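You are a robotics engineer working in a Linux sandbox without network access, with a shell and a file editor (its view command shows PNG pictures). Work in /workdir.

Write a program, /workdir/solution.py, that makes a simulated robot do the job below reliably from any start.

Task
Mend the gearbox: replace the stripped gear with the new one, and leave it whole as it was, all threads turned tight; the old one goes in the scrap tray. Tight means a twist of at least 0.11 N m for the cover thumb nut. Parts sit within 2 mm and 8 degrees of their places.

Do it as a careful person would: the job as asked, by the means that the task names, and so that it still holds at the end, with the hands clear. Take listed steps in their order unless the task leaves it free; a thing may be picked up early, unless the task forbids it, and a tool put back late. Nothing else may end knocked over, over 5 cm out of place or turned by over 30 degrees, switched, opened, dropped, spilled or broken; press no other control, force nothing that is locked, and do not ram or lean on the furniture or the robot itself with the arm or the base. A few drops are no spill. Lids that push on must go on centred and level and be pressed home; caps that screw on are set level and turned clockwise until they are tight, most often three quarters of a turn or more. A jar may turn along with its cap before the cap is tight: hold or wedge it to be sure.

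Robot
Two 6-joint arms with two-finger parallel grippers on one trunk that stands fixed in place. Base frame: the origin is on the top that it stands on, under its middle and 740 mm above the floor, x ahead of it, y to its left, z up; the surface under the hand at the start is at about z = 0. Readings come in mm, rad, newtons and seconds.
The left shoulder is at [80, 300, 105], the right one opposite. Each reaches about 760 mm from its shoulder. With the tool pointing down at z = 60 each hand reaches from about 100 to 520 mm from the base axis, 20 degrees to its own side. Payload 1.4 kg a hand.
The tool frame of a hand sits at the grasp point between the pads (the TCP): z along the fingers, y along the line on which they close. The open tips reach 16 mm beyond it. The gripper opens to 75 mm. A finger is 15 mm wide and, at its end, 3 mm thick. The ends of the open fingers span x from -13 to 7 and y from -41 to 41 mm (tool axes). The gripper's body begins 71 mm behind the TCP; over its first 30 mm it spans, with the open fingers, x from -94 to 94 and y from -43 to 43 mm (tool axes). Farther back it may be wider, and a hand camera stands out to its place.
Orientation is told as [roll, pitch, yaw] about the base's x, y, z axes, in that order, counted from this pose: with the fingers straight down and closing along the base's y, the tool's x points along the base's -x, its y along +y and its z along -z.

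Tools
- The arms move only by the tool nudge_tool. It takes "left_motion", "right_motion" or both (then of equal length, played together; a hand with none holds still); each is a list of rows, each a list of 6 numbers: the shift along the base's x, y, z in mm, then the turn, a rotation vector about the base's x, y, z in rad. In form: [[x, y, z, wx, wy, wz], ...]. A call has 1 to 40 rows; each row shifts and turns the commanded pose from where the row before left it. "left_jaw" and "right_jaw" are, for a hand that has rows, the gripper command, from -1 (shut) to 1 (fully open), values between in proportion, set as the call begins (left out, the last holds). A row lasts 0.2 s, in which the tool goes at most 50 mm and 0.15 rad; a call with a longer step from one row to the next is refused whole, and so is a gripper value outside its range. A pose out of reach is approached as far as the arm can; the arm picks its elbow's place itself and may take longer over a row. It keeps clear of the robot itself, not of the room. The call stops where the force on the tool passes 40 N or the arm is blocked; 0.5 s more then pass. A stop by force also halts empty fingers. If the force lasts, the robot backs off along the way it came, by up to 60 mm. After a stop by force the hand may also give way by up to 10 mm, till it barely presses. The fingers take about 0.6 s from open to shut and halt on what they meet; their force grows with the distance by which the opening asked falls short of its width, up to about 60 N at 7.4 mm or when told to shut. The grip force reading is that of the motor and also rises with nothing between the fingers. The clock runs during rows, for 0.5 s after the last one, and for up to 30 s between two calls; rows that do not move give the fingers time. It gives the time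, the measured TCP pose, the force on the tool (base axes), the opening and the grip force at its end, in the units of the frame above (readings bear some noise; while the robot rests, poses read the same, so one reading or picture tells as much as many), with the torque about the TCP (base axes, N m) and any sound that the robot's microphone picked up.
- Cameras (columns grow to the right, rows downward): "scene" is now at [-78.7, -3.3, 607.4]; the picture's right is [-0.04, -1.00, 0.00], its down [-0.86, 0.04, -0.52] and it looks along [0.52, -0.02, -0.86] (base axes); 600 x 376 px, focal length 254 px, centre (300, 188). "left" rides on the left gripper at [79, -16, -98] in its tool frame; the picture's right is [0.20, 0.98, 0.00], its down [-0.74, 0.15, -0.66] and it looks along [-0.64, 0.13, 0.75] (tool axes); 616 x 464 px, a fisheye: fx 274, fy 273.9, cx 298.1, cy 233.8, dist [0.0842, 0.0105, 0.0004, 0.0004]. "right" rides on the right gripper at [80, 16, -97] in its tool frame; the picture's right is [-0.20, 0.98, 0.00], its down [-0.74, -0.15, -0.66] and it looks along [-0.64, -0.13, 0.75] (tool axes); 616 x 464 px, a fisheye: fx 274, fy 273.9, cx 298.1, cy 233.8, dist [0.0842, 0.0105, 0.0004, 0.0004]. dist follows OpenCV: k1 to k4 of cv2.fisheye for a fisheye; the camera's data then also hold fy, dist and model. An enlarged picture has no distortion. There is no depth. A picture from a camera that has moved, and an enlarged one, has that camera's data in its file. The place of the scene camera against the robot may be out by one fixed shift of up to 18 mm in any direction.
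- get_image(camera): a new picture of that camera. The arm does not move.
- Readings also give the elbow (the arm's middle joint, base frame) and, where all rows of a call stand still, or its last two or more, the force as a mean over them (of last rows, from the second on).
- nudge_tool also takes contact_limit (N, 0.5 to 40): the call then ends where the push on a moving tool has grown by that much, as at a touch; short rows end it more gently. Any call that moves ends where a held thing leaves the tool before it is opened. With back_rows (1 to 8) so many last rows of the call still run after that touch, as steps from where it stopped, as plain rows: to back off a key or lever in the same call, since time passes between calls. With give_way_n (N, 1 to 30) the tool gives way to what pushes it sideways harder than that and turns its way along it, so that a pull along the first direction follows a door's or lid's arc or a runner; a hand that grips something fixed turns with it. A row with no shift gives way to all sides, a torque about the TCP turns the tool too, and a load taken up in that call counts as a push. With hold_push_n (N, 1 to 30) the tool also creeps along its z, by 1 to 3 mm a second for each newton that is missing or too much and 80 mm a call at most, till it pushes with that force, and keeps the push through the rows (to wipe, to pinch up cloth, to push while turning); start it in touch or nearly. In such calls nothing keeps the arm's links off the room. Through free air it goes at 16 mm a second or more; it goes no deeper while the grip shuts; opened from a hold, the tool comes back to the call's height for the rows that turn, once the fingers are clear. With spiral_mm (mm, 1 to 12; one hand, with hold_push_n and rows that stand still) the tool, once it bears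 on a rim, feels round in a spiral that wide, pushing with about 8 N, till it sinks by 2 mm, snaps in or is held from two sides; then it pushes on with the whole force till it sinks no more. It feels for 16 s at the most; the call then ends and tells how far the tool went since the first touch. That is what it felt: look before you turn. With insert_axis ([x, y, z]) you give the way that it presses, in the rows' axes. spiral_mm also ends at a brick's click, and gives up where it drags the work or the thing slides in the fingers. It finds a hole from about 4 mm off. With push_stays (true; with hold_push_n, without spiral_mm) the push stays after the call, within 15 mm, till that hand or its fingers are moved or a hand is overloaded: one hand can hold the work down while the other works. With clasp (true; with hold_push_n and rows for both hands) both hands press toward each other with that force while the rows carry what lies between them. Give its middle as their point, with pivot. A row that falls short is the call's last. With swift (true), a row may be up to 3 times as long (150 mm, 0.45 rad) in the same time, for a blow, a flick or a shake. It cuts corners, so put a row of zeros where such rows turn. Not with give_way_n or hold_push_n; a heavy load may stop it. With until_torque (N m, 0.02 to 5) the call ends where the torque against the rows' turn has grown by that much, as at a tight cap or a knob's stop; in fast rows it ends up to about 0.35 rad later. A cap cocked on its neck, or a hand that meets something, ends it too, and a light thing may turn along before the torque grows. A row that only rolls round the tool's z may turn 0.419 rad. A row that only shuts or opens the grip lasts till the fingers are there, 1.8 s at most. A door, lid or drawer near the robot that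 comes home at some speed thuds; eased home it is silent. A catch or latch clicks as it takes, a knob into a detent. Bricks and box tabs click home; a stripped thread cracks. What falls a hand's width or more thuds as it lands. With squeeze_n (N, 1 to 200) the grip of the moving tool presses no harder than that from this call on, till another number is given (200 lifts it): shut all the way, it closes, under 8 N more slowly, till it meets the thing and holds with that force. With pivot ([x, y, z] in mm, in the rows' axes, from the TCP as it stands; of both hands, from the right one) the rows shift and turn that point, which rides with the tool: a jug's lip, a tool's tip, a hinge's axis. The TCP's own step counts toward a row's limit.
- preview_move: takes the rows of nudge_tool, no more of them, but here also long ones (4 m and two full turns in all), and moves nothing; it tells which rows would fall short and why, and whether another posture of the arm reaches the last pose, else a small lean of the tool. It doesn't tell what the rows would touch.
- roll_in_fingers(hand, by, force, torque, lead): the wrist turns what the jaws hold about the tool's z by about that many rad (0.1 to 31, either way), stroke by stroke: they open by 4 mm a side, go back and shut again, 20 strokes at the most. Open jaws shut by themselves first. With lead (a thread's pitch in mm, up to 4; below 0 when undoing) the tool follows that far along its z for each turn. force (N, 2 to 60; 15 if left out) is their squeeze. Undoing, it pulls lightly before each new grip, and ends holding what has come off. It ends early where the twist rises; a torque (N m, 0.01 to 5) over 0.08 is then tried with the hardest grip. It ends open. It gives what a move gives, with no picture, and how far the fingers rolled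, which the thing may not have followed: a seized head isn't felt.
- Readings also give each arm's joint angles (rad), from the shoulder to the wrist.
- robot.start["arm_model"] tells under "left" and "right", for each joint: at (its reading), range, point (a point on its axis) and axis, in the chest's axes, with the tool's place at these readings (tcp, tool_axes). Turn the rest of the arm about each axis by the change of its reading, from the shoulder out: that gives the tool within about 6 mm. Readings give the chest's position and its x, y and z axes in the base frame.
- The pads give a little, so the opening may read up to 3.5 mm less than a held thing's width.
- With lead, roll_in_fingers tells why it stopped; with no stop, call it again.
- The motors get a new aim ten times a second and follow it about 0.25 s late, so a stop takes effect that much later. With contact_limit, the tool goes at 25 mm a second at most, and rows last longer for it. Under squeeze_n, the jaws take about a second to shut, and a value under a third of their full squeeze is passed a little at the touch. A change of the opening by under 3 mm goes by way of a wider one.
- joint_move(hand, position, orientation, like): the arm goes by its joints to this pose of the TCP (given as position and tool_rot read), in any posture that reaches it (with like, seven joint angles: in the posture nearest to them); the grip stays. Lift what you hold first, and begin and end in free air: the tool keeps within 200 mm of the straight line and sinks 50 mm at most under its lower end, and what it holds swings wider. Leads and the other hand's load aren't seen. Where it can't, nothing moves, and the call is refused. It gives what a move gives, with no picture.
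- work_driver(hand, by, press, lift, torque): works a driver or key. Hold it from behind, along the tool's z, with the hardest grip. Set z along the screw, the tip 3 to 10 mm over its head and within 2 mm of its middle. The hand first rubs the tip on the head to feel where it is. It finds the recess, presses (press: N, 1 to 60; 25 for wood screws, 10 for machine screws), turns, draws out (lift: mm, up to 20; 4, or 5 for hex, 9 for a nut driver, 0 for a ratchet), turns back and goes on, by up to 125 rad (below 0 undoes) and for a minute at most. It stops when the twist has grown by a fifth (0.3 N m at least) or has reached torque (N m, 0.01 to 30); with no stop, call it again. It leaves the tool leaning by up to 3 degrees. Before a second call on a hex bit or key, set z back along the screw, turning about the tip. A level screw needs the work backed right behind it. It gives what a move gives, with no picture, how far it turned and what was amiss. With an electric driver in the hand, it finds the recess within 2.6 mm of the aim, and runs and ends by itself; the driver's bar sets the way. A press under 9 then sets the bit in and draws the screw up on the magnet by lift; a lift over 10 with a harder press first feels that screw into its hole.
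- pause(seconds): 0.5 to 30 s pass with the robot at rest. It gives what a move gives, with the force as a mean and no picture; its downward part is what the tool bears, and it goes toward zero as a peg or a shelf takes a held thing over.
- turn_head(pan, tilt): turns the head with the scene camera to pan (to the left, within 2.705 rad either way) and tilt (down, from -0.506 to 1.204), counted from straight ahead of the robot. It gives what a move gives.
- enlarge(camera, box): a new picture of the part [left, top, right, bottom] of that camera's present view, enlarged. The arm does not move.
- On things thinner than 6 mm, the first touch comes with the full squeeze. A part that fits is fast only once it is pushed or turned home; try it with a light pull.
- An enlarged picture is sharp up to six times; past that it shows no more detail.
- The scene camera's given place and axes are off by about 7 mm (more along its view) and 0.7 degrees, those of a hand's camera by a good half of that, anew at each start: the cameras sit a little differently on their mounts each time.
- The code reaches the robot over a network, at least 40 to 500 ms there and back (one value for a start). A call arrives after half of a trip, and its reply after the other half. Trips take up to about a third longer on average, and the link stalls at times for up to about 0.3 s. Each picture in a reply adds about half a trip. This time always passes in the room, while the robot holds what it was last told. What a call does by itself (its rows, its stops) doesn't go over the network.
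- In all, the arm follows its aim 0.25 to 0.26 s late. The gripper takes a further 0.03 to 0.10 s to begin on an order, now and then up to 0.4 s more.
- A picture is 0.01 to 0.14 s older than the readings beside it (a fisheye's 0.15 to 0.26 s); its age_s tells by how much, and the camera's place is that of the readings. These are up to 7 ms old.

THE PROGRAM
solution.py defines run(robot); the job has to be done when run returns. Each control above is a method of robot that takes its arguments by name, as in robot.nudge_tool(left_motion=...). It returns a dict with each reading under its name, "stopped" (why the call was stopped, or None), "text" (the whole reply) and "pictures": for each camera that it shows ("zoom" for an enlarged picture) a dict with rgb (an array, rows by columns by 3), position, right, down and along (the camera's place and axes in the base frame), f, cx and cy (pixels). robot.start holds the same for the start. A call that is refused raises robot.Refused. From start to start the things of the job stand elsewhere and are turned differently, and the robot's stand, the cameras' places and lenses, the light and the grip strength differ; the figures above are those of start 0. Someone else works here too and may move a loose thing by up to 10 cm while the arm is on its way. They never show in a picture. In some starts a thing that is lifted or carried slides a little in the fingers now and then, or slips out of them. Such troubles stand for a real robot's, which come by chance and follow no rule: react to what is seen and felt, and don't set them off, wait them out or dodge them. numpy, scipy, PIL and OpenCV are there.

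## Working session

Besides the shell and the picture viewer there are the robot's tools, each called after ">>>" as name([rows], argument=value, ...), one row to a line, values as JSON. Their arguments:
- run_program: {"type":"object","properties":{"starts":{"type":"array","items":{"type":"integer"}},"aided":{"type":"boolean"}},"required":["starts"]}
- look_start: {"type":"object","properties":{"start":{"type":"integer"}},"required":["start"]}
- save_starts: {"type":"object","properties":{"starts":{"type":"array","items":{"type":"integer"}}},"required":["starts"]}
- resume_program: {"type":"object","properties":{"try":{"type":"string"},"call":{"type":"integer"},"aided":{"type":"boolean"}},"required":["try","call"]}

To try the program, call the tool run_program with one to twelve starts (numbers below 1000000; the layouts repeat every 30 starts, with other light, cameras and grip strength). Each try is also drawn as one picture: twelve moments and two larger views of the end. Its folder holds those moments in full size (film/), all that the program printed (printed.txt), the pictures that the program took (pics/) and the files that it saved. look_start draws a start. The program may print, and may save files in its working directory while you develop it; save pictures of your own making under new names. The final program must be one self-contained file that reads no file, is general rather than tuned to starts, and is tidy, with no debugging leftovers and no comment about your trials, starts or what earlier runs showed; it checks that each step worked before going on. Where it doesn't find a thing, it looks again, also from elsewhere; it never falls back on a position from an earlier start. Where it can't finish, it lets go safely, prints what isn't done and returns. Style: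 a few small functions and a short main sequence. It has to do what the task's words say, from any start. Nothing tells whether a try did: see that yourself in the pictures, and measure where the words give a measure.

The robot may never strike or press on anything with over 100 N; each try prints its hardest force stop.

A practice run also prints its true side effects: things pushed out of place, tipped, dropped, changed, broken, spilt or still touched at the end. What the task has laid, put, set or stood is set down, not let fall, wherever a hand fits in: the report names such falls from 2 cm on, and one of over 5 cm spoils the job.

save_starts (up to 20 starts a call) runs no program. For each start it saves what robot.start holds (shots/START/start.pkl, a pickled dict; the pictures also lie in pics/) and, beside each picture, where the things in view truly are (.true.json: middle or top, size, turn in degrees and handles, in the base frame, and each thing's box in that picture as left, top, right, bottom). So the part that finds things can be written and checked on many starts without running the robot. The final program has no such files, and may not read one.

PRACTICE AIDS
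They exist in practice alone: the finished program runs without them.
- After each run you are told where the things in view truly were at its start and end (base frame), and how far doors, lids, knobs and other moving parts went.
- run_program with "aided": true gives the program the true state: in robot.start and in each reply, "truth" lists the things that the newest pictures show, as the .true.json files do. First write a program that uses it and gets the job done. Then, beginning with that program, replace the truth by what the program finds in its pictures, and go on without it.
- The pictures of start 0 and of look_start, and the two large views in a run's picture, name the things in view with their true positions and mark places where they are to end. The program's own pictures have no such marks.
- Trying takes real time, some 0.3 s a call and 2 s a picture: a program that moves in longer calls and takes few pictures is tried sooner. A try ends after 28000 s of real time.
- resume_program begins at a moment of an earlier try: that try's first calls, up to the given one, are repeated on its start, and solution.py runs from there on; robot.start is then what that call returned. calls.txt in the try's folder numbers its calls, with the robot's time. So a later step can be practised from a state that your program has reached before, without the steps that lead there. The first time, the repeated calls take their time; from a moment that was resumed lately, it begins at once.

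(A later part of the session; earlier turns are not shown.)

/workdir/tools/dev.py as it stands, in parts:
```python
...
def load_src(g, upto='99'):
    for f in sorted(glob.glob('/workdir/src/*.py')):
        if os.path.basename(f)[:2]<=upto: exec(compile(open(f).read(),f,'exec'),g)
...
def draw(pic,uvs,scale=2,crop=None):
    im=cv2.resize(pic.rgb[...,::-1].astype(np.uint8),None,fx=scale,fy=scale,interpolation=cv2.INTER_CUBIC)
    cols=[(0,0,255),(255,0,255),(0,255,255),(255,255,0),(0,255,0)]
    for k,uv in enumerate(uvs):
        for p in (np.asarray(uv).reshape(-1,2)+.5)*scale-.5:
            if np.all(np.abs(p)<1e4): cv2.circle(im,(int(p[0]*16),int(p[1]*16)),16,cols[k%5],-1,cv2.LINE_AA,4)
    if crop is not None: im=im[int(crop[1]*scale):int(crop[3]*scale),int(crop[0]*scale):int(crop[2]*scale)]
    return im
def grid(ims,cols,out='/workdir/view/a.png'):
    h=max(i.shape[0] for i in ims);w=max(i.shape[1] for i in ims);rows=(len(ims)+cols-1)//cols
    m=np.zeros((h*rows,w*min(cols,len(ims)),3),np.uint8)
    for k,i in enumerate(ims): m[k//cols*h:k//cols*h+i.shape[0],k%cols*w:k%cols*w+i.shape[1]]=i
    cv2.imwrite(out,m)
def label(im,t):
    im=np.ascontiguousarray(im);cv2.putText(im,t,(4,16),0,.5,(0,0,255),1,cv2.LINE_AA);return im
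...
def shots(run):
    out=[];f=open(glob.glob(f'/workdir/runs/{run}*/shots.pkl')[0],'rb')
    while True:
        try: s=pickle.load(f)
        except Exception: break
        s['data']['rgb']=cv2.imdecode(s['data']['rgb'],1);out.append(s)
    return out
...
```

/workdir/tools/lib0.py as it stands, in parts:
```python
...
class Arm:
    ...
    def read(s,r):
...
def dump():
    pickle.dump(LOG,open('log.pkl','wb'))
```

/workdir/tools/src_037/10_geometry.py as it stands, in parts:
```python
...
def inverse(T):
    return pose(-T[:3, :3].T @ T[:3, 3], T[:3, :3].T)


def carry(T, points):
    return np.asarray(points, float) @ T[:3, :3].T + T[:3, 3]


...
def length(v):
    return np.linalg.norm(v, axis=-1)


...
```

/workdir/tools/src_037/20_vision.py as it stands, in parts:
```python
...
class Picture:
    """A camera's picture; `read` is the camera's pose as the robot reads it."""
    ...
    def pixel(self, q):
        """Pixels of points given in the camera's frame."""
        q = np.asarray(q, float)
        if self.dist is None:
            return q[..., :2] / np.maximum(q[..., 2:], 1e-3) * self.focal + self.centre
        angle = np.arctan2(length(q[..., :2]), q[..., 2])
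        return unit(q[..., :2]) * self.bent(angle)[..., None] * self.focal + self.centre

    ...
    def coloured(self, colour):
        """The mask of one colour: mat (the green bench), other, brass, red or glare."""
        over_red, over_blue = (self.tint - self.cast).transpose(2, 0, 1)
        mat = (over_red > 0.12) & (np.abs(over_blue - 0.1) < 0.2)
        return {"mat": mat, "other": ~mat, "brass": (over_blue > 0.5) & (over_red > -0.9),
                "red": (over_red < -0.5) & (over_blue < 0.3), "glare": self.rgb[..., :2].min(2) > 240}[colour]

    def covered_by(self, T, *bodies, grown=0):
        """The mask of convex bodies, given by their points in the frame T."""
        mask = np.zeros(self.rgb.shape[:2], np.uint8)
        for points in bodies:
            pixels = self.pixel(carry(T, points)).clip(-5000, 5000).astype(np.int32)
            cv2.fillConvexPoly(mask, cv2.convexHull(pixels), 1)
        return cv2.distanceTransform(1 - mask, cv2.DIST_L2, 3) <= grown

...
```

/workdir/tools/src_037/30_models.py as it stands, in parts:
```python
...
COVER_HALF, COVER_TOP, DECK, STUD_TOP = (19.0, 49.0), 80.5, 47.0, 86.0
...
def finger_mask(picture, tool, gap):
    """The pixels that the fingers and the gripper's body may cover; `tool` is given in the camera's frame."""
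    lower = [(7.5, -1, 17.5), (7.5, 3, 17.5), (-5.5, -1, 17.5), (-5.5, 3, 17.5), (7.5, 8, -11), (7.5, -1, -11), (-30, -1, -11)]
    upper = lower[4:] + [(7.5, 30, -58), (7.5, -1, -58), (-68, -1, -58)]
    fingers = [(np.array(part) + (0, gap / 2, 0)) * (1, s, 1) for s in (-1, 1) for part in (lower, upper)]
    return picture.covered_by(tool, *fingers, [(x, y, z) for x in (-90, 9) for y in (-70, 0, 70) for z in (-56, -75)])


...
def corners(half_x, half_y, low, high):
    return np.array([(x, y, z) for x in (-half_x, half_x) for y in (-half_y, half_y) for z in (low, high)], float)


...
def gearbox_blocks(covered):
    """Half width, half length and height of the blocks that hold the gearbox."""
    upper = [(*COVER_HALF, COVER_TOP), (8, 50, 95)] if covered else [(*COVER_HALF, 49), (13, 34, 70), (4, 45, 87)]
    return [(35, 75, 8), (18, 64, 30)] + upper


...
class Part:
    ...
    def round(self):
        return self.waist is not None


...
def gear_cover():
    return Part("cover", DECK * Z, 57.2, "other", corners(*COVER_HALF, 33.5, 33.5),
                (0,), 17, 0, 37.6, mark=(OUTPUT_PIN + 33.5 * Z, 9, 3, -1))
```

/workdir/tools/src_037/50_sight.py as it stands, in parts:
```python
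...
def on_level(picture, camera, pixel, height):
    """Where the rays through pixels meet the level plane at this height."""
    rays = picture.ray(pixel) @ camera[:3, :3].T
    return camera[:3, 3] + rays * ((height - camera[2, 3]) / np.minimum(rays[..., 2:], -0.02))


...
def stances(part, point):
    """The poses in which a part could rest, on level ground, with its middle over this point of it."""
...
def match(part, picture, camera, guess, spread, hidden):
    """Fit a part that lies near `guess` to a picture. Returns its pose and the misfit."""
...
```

```bash
cd /workdir; grep -n "\.body" src/*.py | cut -c1-170; ls -la runs/03[4578]_start*/shots.pkl 2>/dev/null | awk '{print $5,$9}'; time python3 /tmp/h3.py; cat /tmp/h2.py
```

```text
src/50_sight.py:60:            body = part.body @ axes.T
src/50_sight.py:111:            body = carry(part.place, part.body)
src/60_bench.py:56:        return [carry(part.place, part.body) for part in self.loose_parts(but)]
src/60_bench.py:63:            mask |= picture.covered_by(inverse(arm.camera) @ arm.load.held, arm.load.body, grown=picture.focal[0] / 50)
src/60_bench.py:269:        floor = carry(part.place, part.body)[:, 2].min()
src/60_bench.py:314:        self.reach(shifted(T, (carry(part.place, part.body)[:, 2].max() + 24 - carry(T, PAD)[2]) * Z), jaw=max(width + 11, 45))
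src/60_bench.py:338:        arm.move(shifted(touch, (part.body[:, 2].max() + 8) * Z), jaw=width + 11)
src/60_bench.py:339:        arm.settle(shifted(touch, (part.body[:, 2].max() + 5) * Z), 1.0, 2)
src/60_bench.py:369:        lowest = min(carry(T @ part.held, part.body)[:, 2].min(), carry(T, hand_points(0))[:, 2].min())
40471584 runs/034_start13/shots.pkl
39457276 runs/034_start2/shots.pkl
40003490 runs/034_start23/shots.pkl
40886060 runs/034_start8/shots.pkl
27346255 runs/035_start37/shots.pkl
38932861 runs/035_start39/shots.pkl
38459292 runs/035_start41/shots.pkl
40039865 runs/035_start51/shots.pkl
40591838 runs/037_start37/shots.pkl
39964107 runs/037_start38/shots.pkl
39769184 runs/037_start40/shots.pkl
38384567 runs/037_start56/shots.pkl
71842445 runs/038_start30/shots.pkl
69838262 runs/038_start32/shots.pkl
106072635 runs/038_start35/shots.pkl
208268640 runs/038_start43/shots.pkl
170931608 runs/038_start45/shots.pkl
411200927 runs/038_start48/shots.pkl
034_start13 222 out 0 [ 0.38 -0.56 -0.22  1.33  0.53 -0.03  1.72 -1.  ]
034_start13 259 cover 0 [ 0.54  0.69 -0.38 -3.68  1.87  1.14  2.83 -3.17]
034_start2 223 out 0 [ 0.37 -1.2  -0.32  1.09  0.56 -0.79  1.95 -1.06]
034_start2 250 cover 0 [ 0.26  1.78 -0.91 -1.95  1.72  3.34  4.32  0.04]
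034_start23 240 out 0 [ 0.37  0.4  -1.46  1.42  0.5   0.99  0.69 -0.8 ]
034_start23 275 cover 0 [ 0.36 -2.25  1.77 -1.86  1.35 -0.62  4.76 -3.16]
034_start8 228 out 0 [ 0.41 -2.02  0.54  1.18  0.54 -1.51  2.64 -0.96]
034_start8 266 cover 0 [ 0.3  -1.17  0.61 -2.14  1.71  0.39  3.83 -3.92]
035_start37 266 out 0 [ 0.38  0.48 -1.11  1.41  0.53  1.04  1.02 -0.87]
035_start39 234 out 0 [ 0.33 -2.32  0.79  0.9   0.6  -1.82  3.01 -1.19]
035_start39 261 cover 0 [ 0.19 -0.58 -0.42 -0.69  1.58  1.7   4.07 -3.32]
035_start41 212 out 0 [ 0.29 -0.3  -0.52  0.92  0.62  0.17  1.91 -1.43]
035_start41 247 cover 0 [ 0.32  0.31  1.04 -2.62  1.77  0.17  4.31 -3.37]
035_start51 215 out 0 [ 0.37 -0.49 -0.4   1.55  0.48  0.07  2.03 -1.02]
035_start51 253 cover 0 [ 0.64 -1.66  0.55 -1.45  1.45 -0.44  2.84 -2.84]
037_start37 244 out 0 [ 0.33  0.22 -1.74  1.37  0.54  0.82  0.43 -1.04]
037_start37 286 cover 0 [ 0.33 -1.71  0.08 -2.44  1.87 -0.23  4.06 -3.66]
037_start38 223 out 0 [ 0.37 -1.29 -0.31  1.41  0.49 -0.75  2.   -1.03]
037_start38 274 cover 0 [ 0.23  1.28 -0.72 -1.81  1.68  2.34  2.21 -3.69]
037_start40 254 out 0 [ 0.3  -1.58 -0.64  0.95  0.68 -1.54 -3.34 -1.28]
037_start40 292 cover 0 [ 0.31  0.51  1.39 -2.7   1.67  1.15  4.43 -3.99]
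037_start56 251 out 0 [ 0.32 -0.39 -0.35  0.99  0.56  0.16  2.14 -1.55]
037_start56 287 cover 0 [ 0.32  0.22 -1.19 -2.48  2.05  2.13  3.48 -2.88]
038_start30 286 out 0 [ 0.3  -0.68 -0.08  0.65  0.61 -0.25  2.26 -1.61]
038_start30 321 cover 0 [ 1.14 -0.3   1.44 -2.6   2.9   1.51  5.36 -1.31]
038_start32 333 out 0 [ 0.36 -1.22 -0.4   1.02  0.55 -0.76  1.82 -1.18]
038_start32 377 cover 0 [ 0.34  0.21  0.77 -2.93  1.66  1.99  5.01  0.42]
038_start35 166 cover 180 [ 1.84  4.67 -4.35 -0.71   inf  0.    0.    0.  ]
038_start35 194 cover 180 [ 1.5   4.86 -8.94 -0.41  6.34  7.8   9.19 -0.2 ]
038_start35 205 cover 180 [ 2.13 -1.17  0.21 -0.74  5.35  7.53 13.87 -1.  ]
038_start45 375 out 0 [ 0.39 -0.12 -2.15  1.42  0.48  0.36  0.25 -1.09]
038_start45 405 cover 0 [ 0.19  0.43  0.58 -1.13  1.11  3.09  5.96  0.64]
038_start45 426 cover 180 [ 2.26  5.76  1.65  0.43  5.98  1.31 10.58 -0.17]
038_start45 429 cover 180 [ 0.91 -9.77  4.54  1.21  2.46  7.76 -7.93 -1.42]
038_start45 437 cover 180 [ 2.19 -9.63  6.63  1.22  2.94  3.43 -6.67 -1.25]
import sys;sys.path.insert(0,'/workdir/tools')
from dev import *
def note(*a):pass
load_src(globals())
new=thumb_nut(STUDS[0]);new.hull=rings((4.2,0),(7.4,3.1),(8,3.7),(8,13.4),(7.4,14));new.rests=(0,42,90,180)
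old=thumb_nut(STUDS[0]);G=[];H=[]
for d in sorted(glob.glob('runs/03[57]_start*')):
    if not os.path.exists(d+'/shots.pkl'): continue
    L=open(d+'/notes.txt').read().split('\n');num=lambda l:int(l.split()[0][1:-1])
    S={s['call']:s for s in shots(d[5:]+'/../'+d[5:])};last=None
    for c in [num(l) for l in L if ' gauge ' in l]:
        s=S[c]
        if s['load'][0]!='thumb nut': continue
        first=last is None or c-last>40;last=c
        if not first: continue
        p=Picture(s['data']);Picture.cast=s['cast'];held=s['load'][1];cam=s['camera'];r=[]
        for part in(old,new):
            hidden=finger_mask(p,inverse(cam),s['gap']);near=p.covered_by(inverse(cam)@held,part.hull,grown=p.focal[0]/30)
            mask=largest_patch(binary_opening(p.coloured('brass')&near&~hidden,np.ones((3,3))))
            for z in(.1,3):
                h,m=fit_hull(p,cam,mask,held,part.hull,(3,.2,z,.005,.02,.001),hidden);r.append([m,*(h-held)[:3,3]])
        G.append(r)
    if '037' in d:
      for c in [num(l) for l in L if ' hover thumb' in l or ' identify thumb' in l]:
        s=S[c];p=Picture(s['data']);Picture.cast=s['cast'];eye=s['tool']@s['camera'];hidden=finger_mask(p,inverse(s['camera']),s['gap'])
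        aim=on_level(p,eye,p.size/2,7);ts=[(np.array(t['centre'])-s['G'],t['tilt']) for t in s['truth'] if t['name']=='cover thumb nut'];t=min(ts,key=lambda t:length(t[0]-aim))
        if length(t[0]-aim)>15: continue
        fits=[match(new,p,eye,g,(6,6,4,.05,.05,.3),hidden) for g in stances(new,t[0]*[1,1,0])]
        def lk(T):
            V=inverse(eye)@T;top=inverse(V)[2,3]>7
            return find_mark(p,V,(14*Z*top,2.05,1.5,1),1.0)[1]
        F=np.array([[f[1],lk(f[0]) if f[1]<1 else 0] for f in fits]);groups=[F[:1],F[1:13],F[13:25],F[25:]]
        H.append([g[g[:,0].argmin()] for g in groups]);print(d[5:],c,t[1],np.array(H[-1]).ravel(),flush=True)
G=np.array(G);print(len(G));print(G.mean(0));print(G.std(0))
real	1m48.450s
user	1m46.523s
sys	0m1.854s
```

View /workdir/view/a.png

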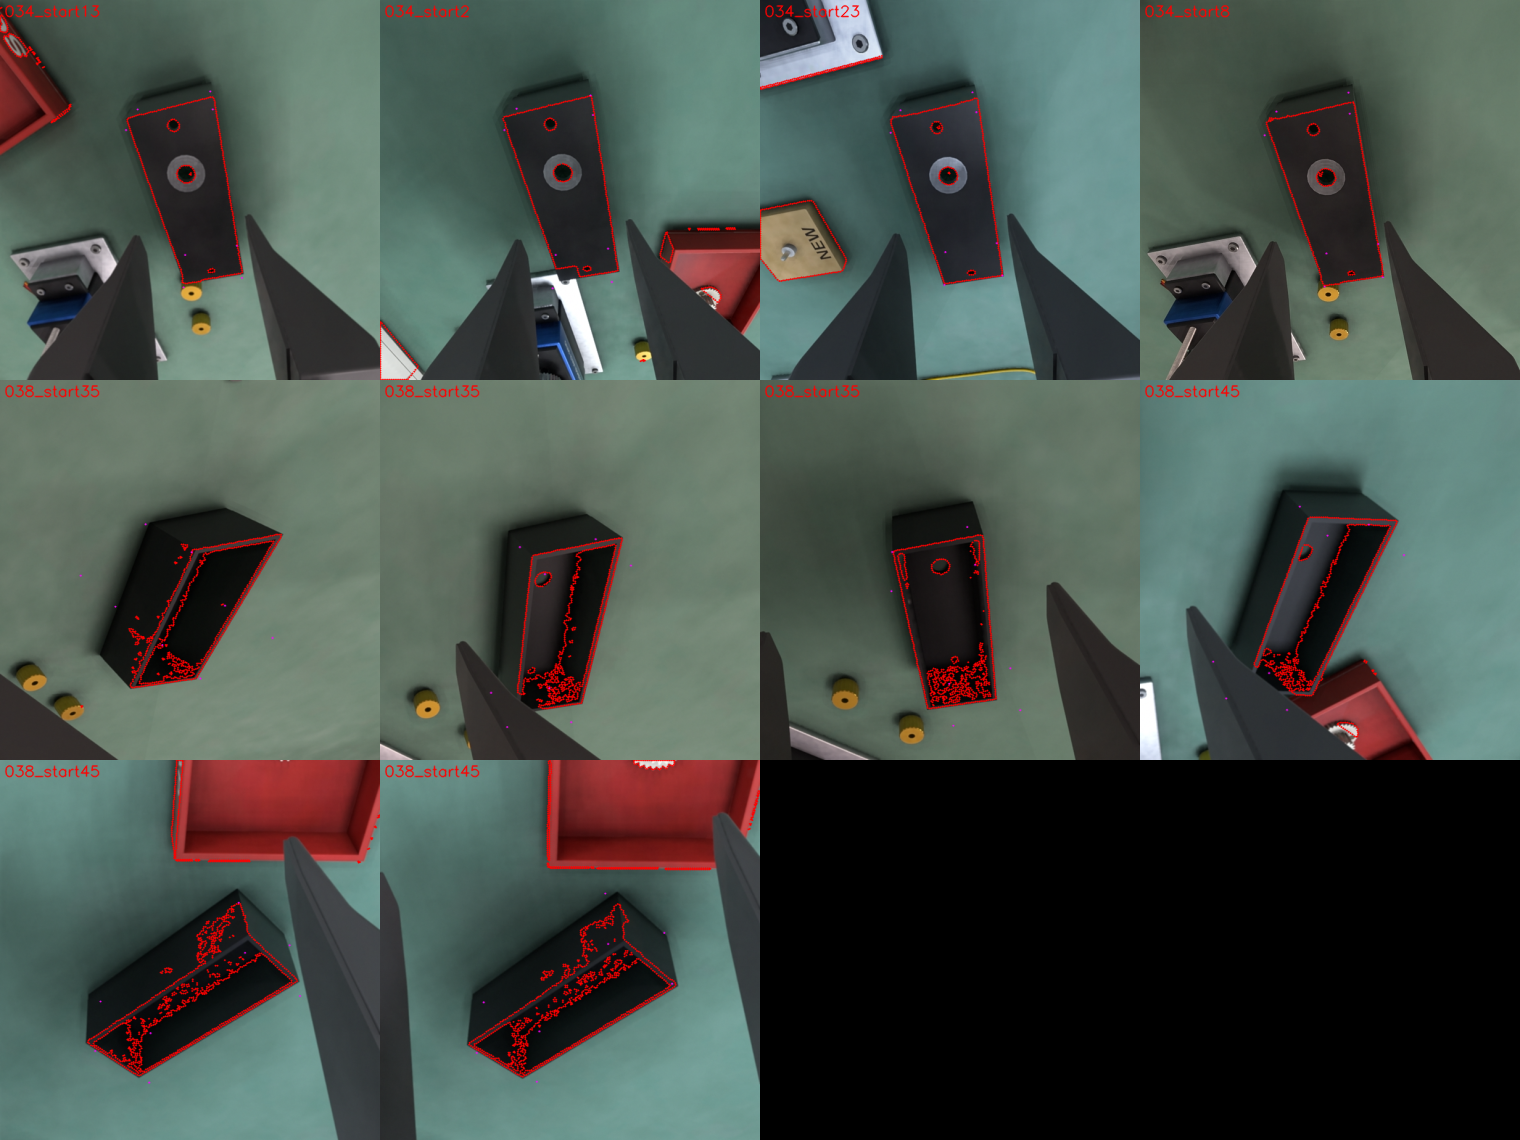

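```bash
cd /workdir; cat > /tmp/h4.py <<'E'
import sys;sys.path.insert(0,'/workdir/tools')
from dev import *
def note(*a):pass
load_src(globals())
if not os.path.exists('/tmp/covers.pkl'):
  out=[]
  for f in sorted(glob.glob('runs/03[4578]_start*/shots.pkl')):
    d=f[:-10]
    if d[-2:] in('43','48') and '038' in d: continue
    L=open(d+'/notes.txt').read().split('\n');num=lambda l:int(l.split()[0][1:-1])
    S={s['call']:s for s in shots(d[5:]+'/../'+d[5:])};n=0
    for l in L:
        if ' hover cover' in l or ' identify cover' in l:
            s=S[num(l)];p=Picture(s['data']);eye=s['tool']@s['camera']
            t=[t for t in s['truth'] if t['name']=='gear cover']
            if not t: continue
            t=t[0];pt=(np.array(t['centre'])-s['G'])*[1,1,0]
            if length(on_level(p,eye,p.size/2,15)[:2]-pt[:2])>30: continue
            if 't180' in l:
                n+=1
                if n>5: continue
            out.append((d[5:],s,t,pt))
  pickle.dump(out,open('/tmp/covers.pkl','wb'))
ims=[];R=[]
for name,s,t,pt in pickle.load(open('/tmp/covers.pkl','rb')):
    p=Picture(s['data']);Picture.cast=s['cast'];eye=s['tool']@s['camera'];hidden=finger_mask(p,inverse(s['camera']),s['gap'])
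    hidden|=p.covered_by(inverse(eye),*[corners(x,y,0,z) for x,y,z in gearbox_blocks(False)],grown=p.focal[0]/130);r=[]
    part=gear_cover();part.hull=corners(*COVER_HALF,0,33.5);part.mark=None
    lum=cv2.GaussianBlur(p.rgb.mean(2),(0,0),.8);mat=np.percentile(lum[p.coloured('mat')],60)
    for th in(.35,.45,.55):
        mask=(p.coloured('other')|(lum<th*mat))&~p.coloured('brass')&~p.coloured('red')
        colour_of=lambda part,picture:mask
        T,m=min([match(part,p,eye,g,(5,5,1,.02,.02,.2),hidden) for g in list(stances(part,pt))[:6]],key=lambda f:f[1])
        r+=[m,*(T[:3,3]-pt)]
        if th==.45 and(len(ims)<4 or t['tilt']>10):
            mk=binary_opening(mask&~hidden,np.ones((3,3)));cont=np.vstack(cv2.findContours(mk.astype(np.uint8),cv2.RETR_LIST,cv2.CHAIN_APPROX_NONE)[0])[:,0]
            im=draw(p,[cont[::3],p.pixel(carry(inverse(eye)@T,part.hull))],1);ims.append(label(cv2.resize(im,(380,380),interpolation=cv2.INTER_AREA),name))
    print(name,s['call'],t['tilt'],round(mat),np.array(r),flush=True)
grid(ims[:12],4)
E
time python3 /tmp/h4.py
```

```text
034_start13 259 0 121 [ 0.62  0.75 -1.95 -1.93  0.72  0.49 -3.73  0.06  1.6  -1.02 -8.8   1.63]
034_start2 250 0 108 [ 0.4   1.46 -1.76 -1.15  0.56  1.57 -3.69  1.21  1.52  1.25 -4.72  2.14]
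034_start23 275 0 126 [ 0.75 -0.97  0.18 -0.08  0.95 -1.25 -0.83  1.    2.15 -1.02 -3.38  2.89]
034_start8 266 0 99 [ 0.47 -0.69 -0.18 -0.99  0.71 -0.72 -2.07  0.66  1.47 -1.32 -2.83  1.38]
035_start37 301 0 124 [ 0.54 -2.3  -2.   -1.56  0.64 -1.86 -1.53 -0.77  0.94 -1.54 -1.38 -0.54]
035_start37 304 0 120 [ 0.39 -0.01 -4.81 -1.86  0.71 -0.16 -4.53 -1.36  1.56 -1.32 -3.11  0.13]
035_start39 261 0 113 [ 0.57  0.91 -1.15  0.18  0.85  0.93 -2.53  1.11  1.02  1.24 -3.47  2.16]
035_start41 247 0 134 [ 0.71  0.24 -0.91 -0.02  0.78  0.44 -2.34  1.67  2.22  0.11 -4.68  3.75]
035_start51 253 0 128 [ 0.59 -0.26 -0.47 -0.36  0.75 -0.18 -1.92  1.41  1.47  0.08 -3.65  2.57]
037_start37 286 0 126 [ 0.72 -0.98 -1.47 -0.66  0.99 -1.1  -2.75  0.63  2.17 -1.03 -4.89  2.24]
037_start38 274 0 102 [ 0.57  1.81 -1.49 -0.45  0.68  1.48 -3.48  1.76  1.78  1.24 -4.27  2.61]
037_start40 292 0 99 [ 0.48  0.29 -0.03 -0.94  0.57  0.01 -2.08  1.43  1.61 -0.17 -2.8   2.67]
037_start56 287 0 125 [ 0.66  1.05 -2.98 -0.71  0.93  0.81 -3.83  0.23  2.08  0.64 -5.57  1.59]
038_start30 321 0 127 [ 1.06  1.15  0.05 -1.98  0.84  1.59 -1.49 -0.99  1.13  1.96 -3.11  0.14]
038_start32 377 0 130 [ 0.5   0.27 -0.03 -1.91  0.5   0.39 -1.95  0.04  1.14  0.4  -2.87  1.44]
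038_start35 166 180 115 [ 2.21  0.74 -0.73 -2.17  1.68  1.01 -2.27 -1.9   1.67  1.16 -4.58 -0.81]
038_start35 194 180 114 [ 1.32  2.5  -3.25 -1.31  1.16  2.61 -4.23 -1.2   1.    2.85 -5.48 -0.86]
038_start35 205 180 97 [ 1.6   3.94 -2.49 -1.22  1.68 -0.33  0.25 -1.59  1.45 -0.73 -1.94 -0.29]
038_start35 208 180 96 [ 3.29  1.27  3.15 -1.23  2.93  1.09  2.67 -1.75  2.2   0.36  2.68 -2.47]
038_start35 248 180 97 [ 1.51  0.98  0.4  -0.5   1.49 -1.2   0.    0.16  2.06 -2.77  1.66 -0.31]
038_start45 172 0 122 [ 0.73  2.05 -0.56 -0.28  1.57  1.51 -1.2   0.02  2.1   0.61 -4.11  0.15]
038_start45 405 0 107 [ 0.55  1.83 -1.58 -0.83  0.58  2.17 -3.12 -0.01  2.06 -0.43 -6.29 -0.1 ]
038_start45 426 180 125 [ 1.5   2.54 -0.84 -0.25  1.9   5.3  -3.07 -0.57  1.7   8.2  -6.6  -0.37]
038_start45 429 180 112 [ 1.3  -1.1  -6.18 -2.53  1.18 -2.34 -4.26 -1.38  1.2  -2.25 -3.67 -1.09]
038_start45 437 180 117 [ 1.03 -1.04 -4.06 -0.78  1.05 -2.17 -2.67  0.19  1.61 -7.33  2.59  2.5 ]
038_start45 450 180 119 [ 1.69 -2.28  3.46 -1.55  1.98 -1.53  3.32 -1.23  1.85 -0.59  2.63 -1.63]
038_start45 527 180 120 [ 1.74 -1.67  1.77 -0.27  2.1   6.11 -1.44 -0.49  1.96  8.73 -4.73 -0.1 ]
real	1m8.706s
user	1m7.460s
sys	0m1.451s
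```

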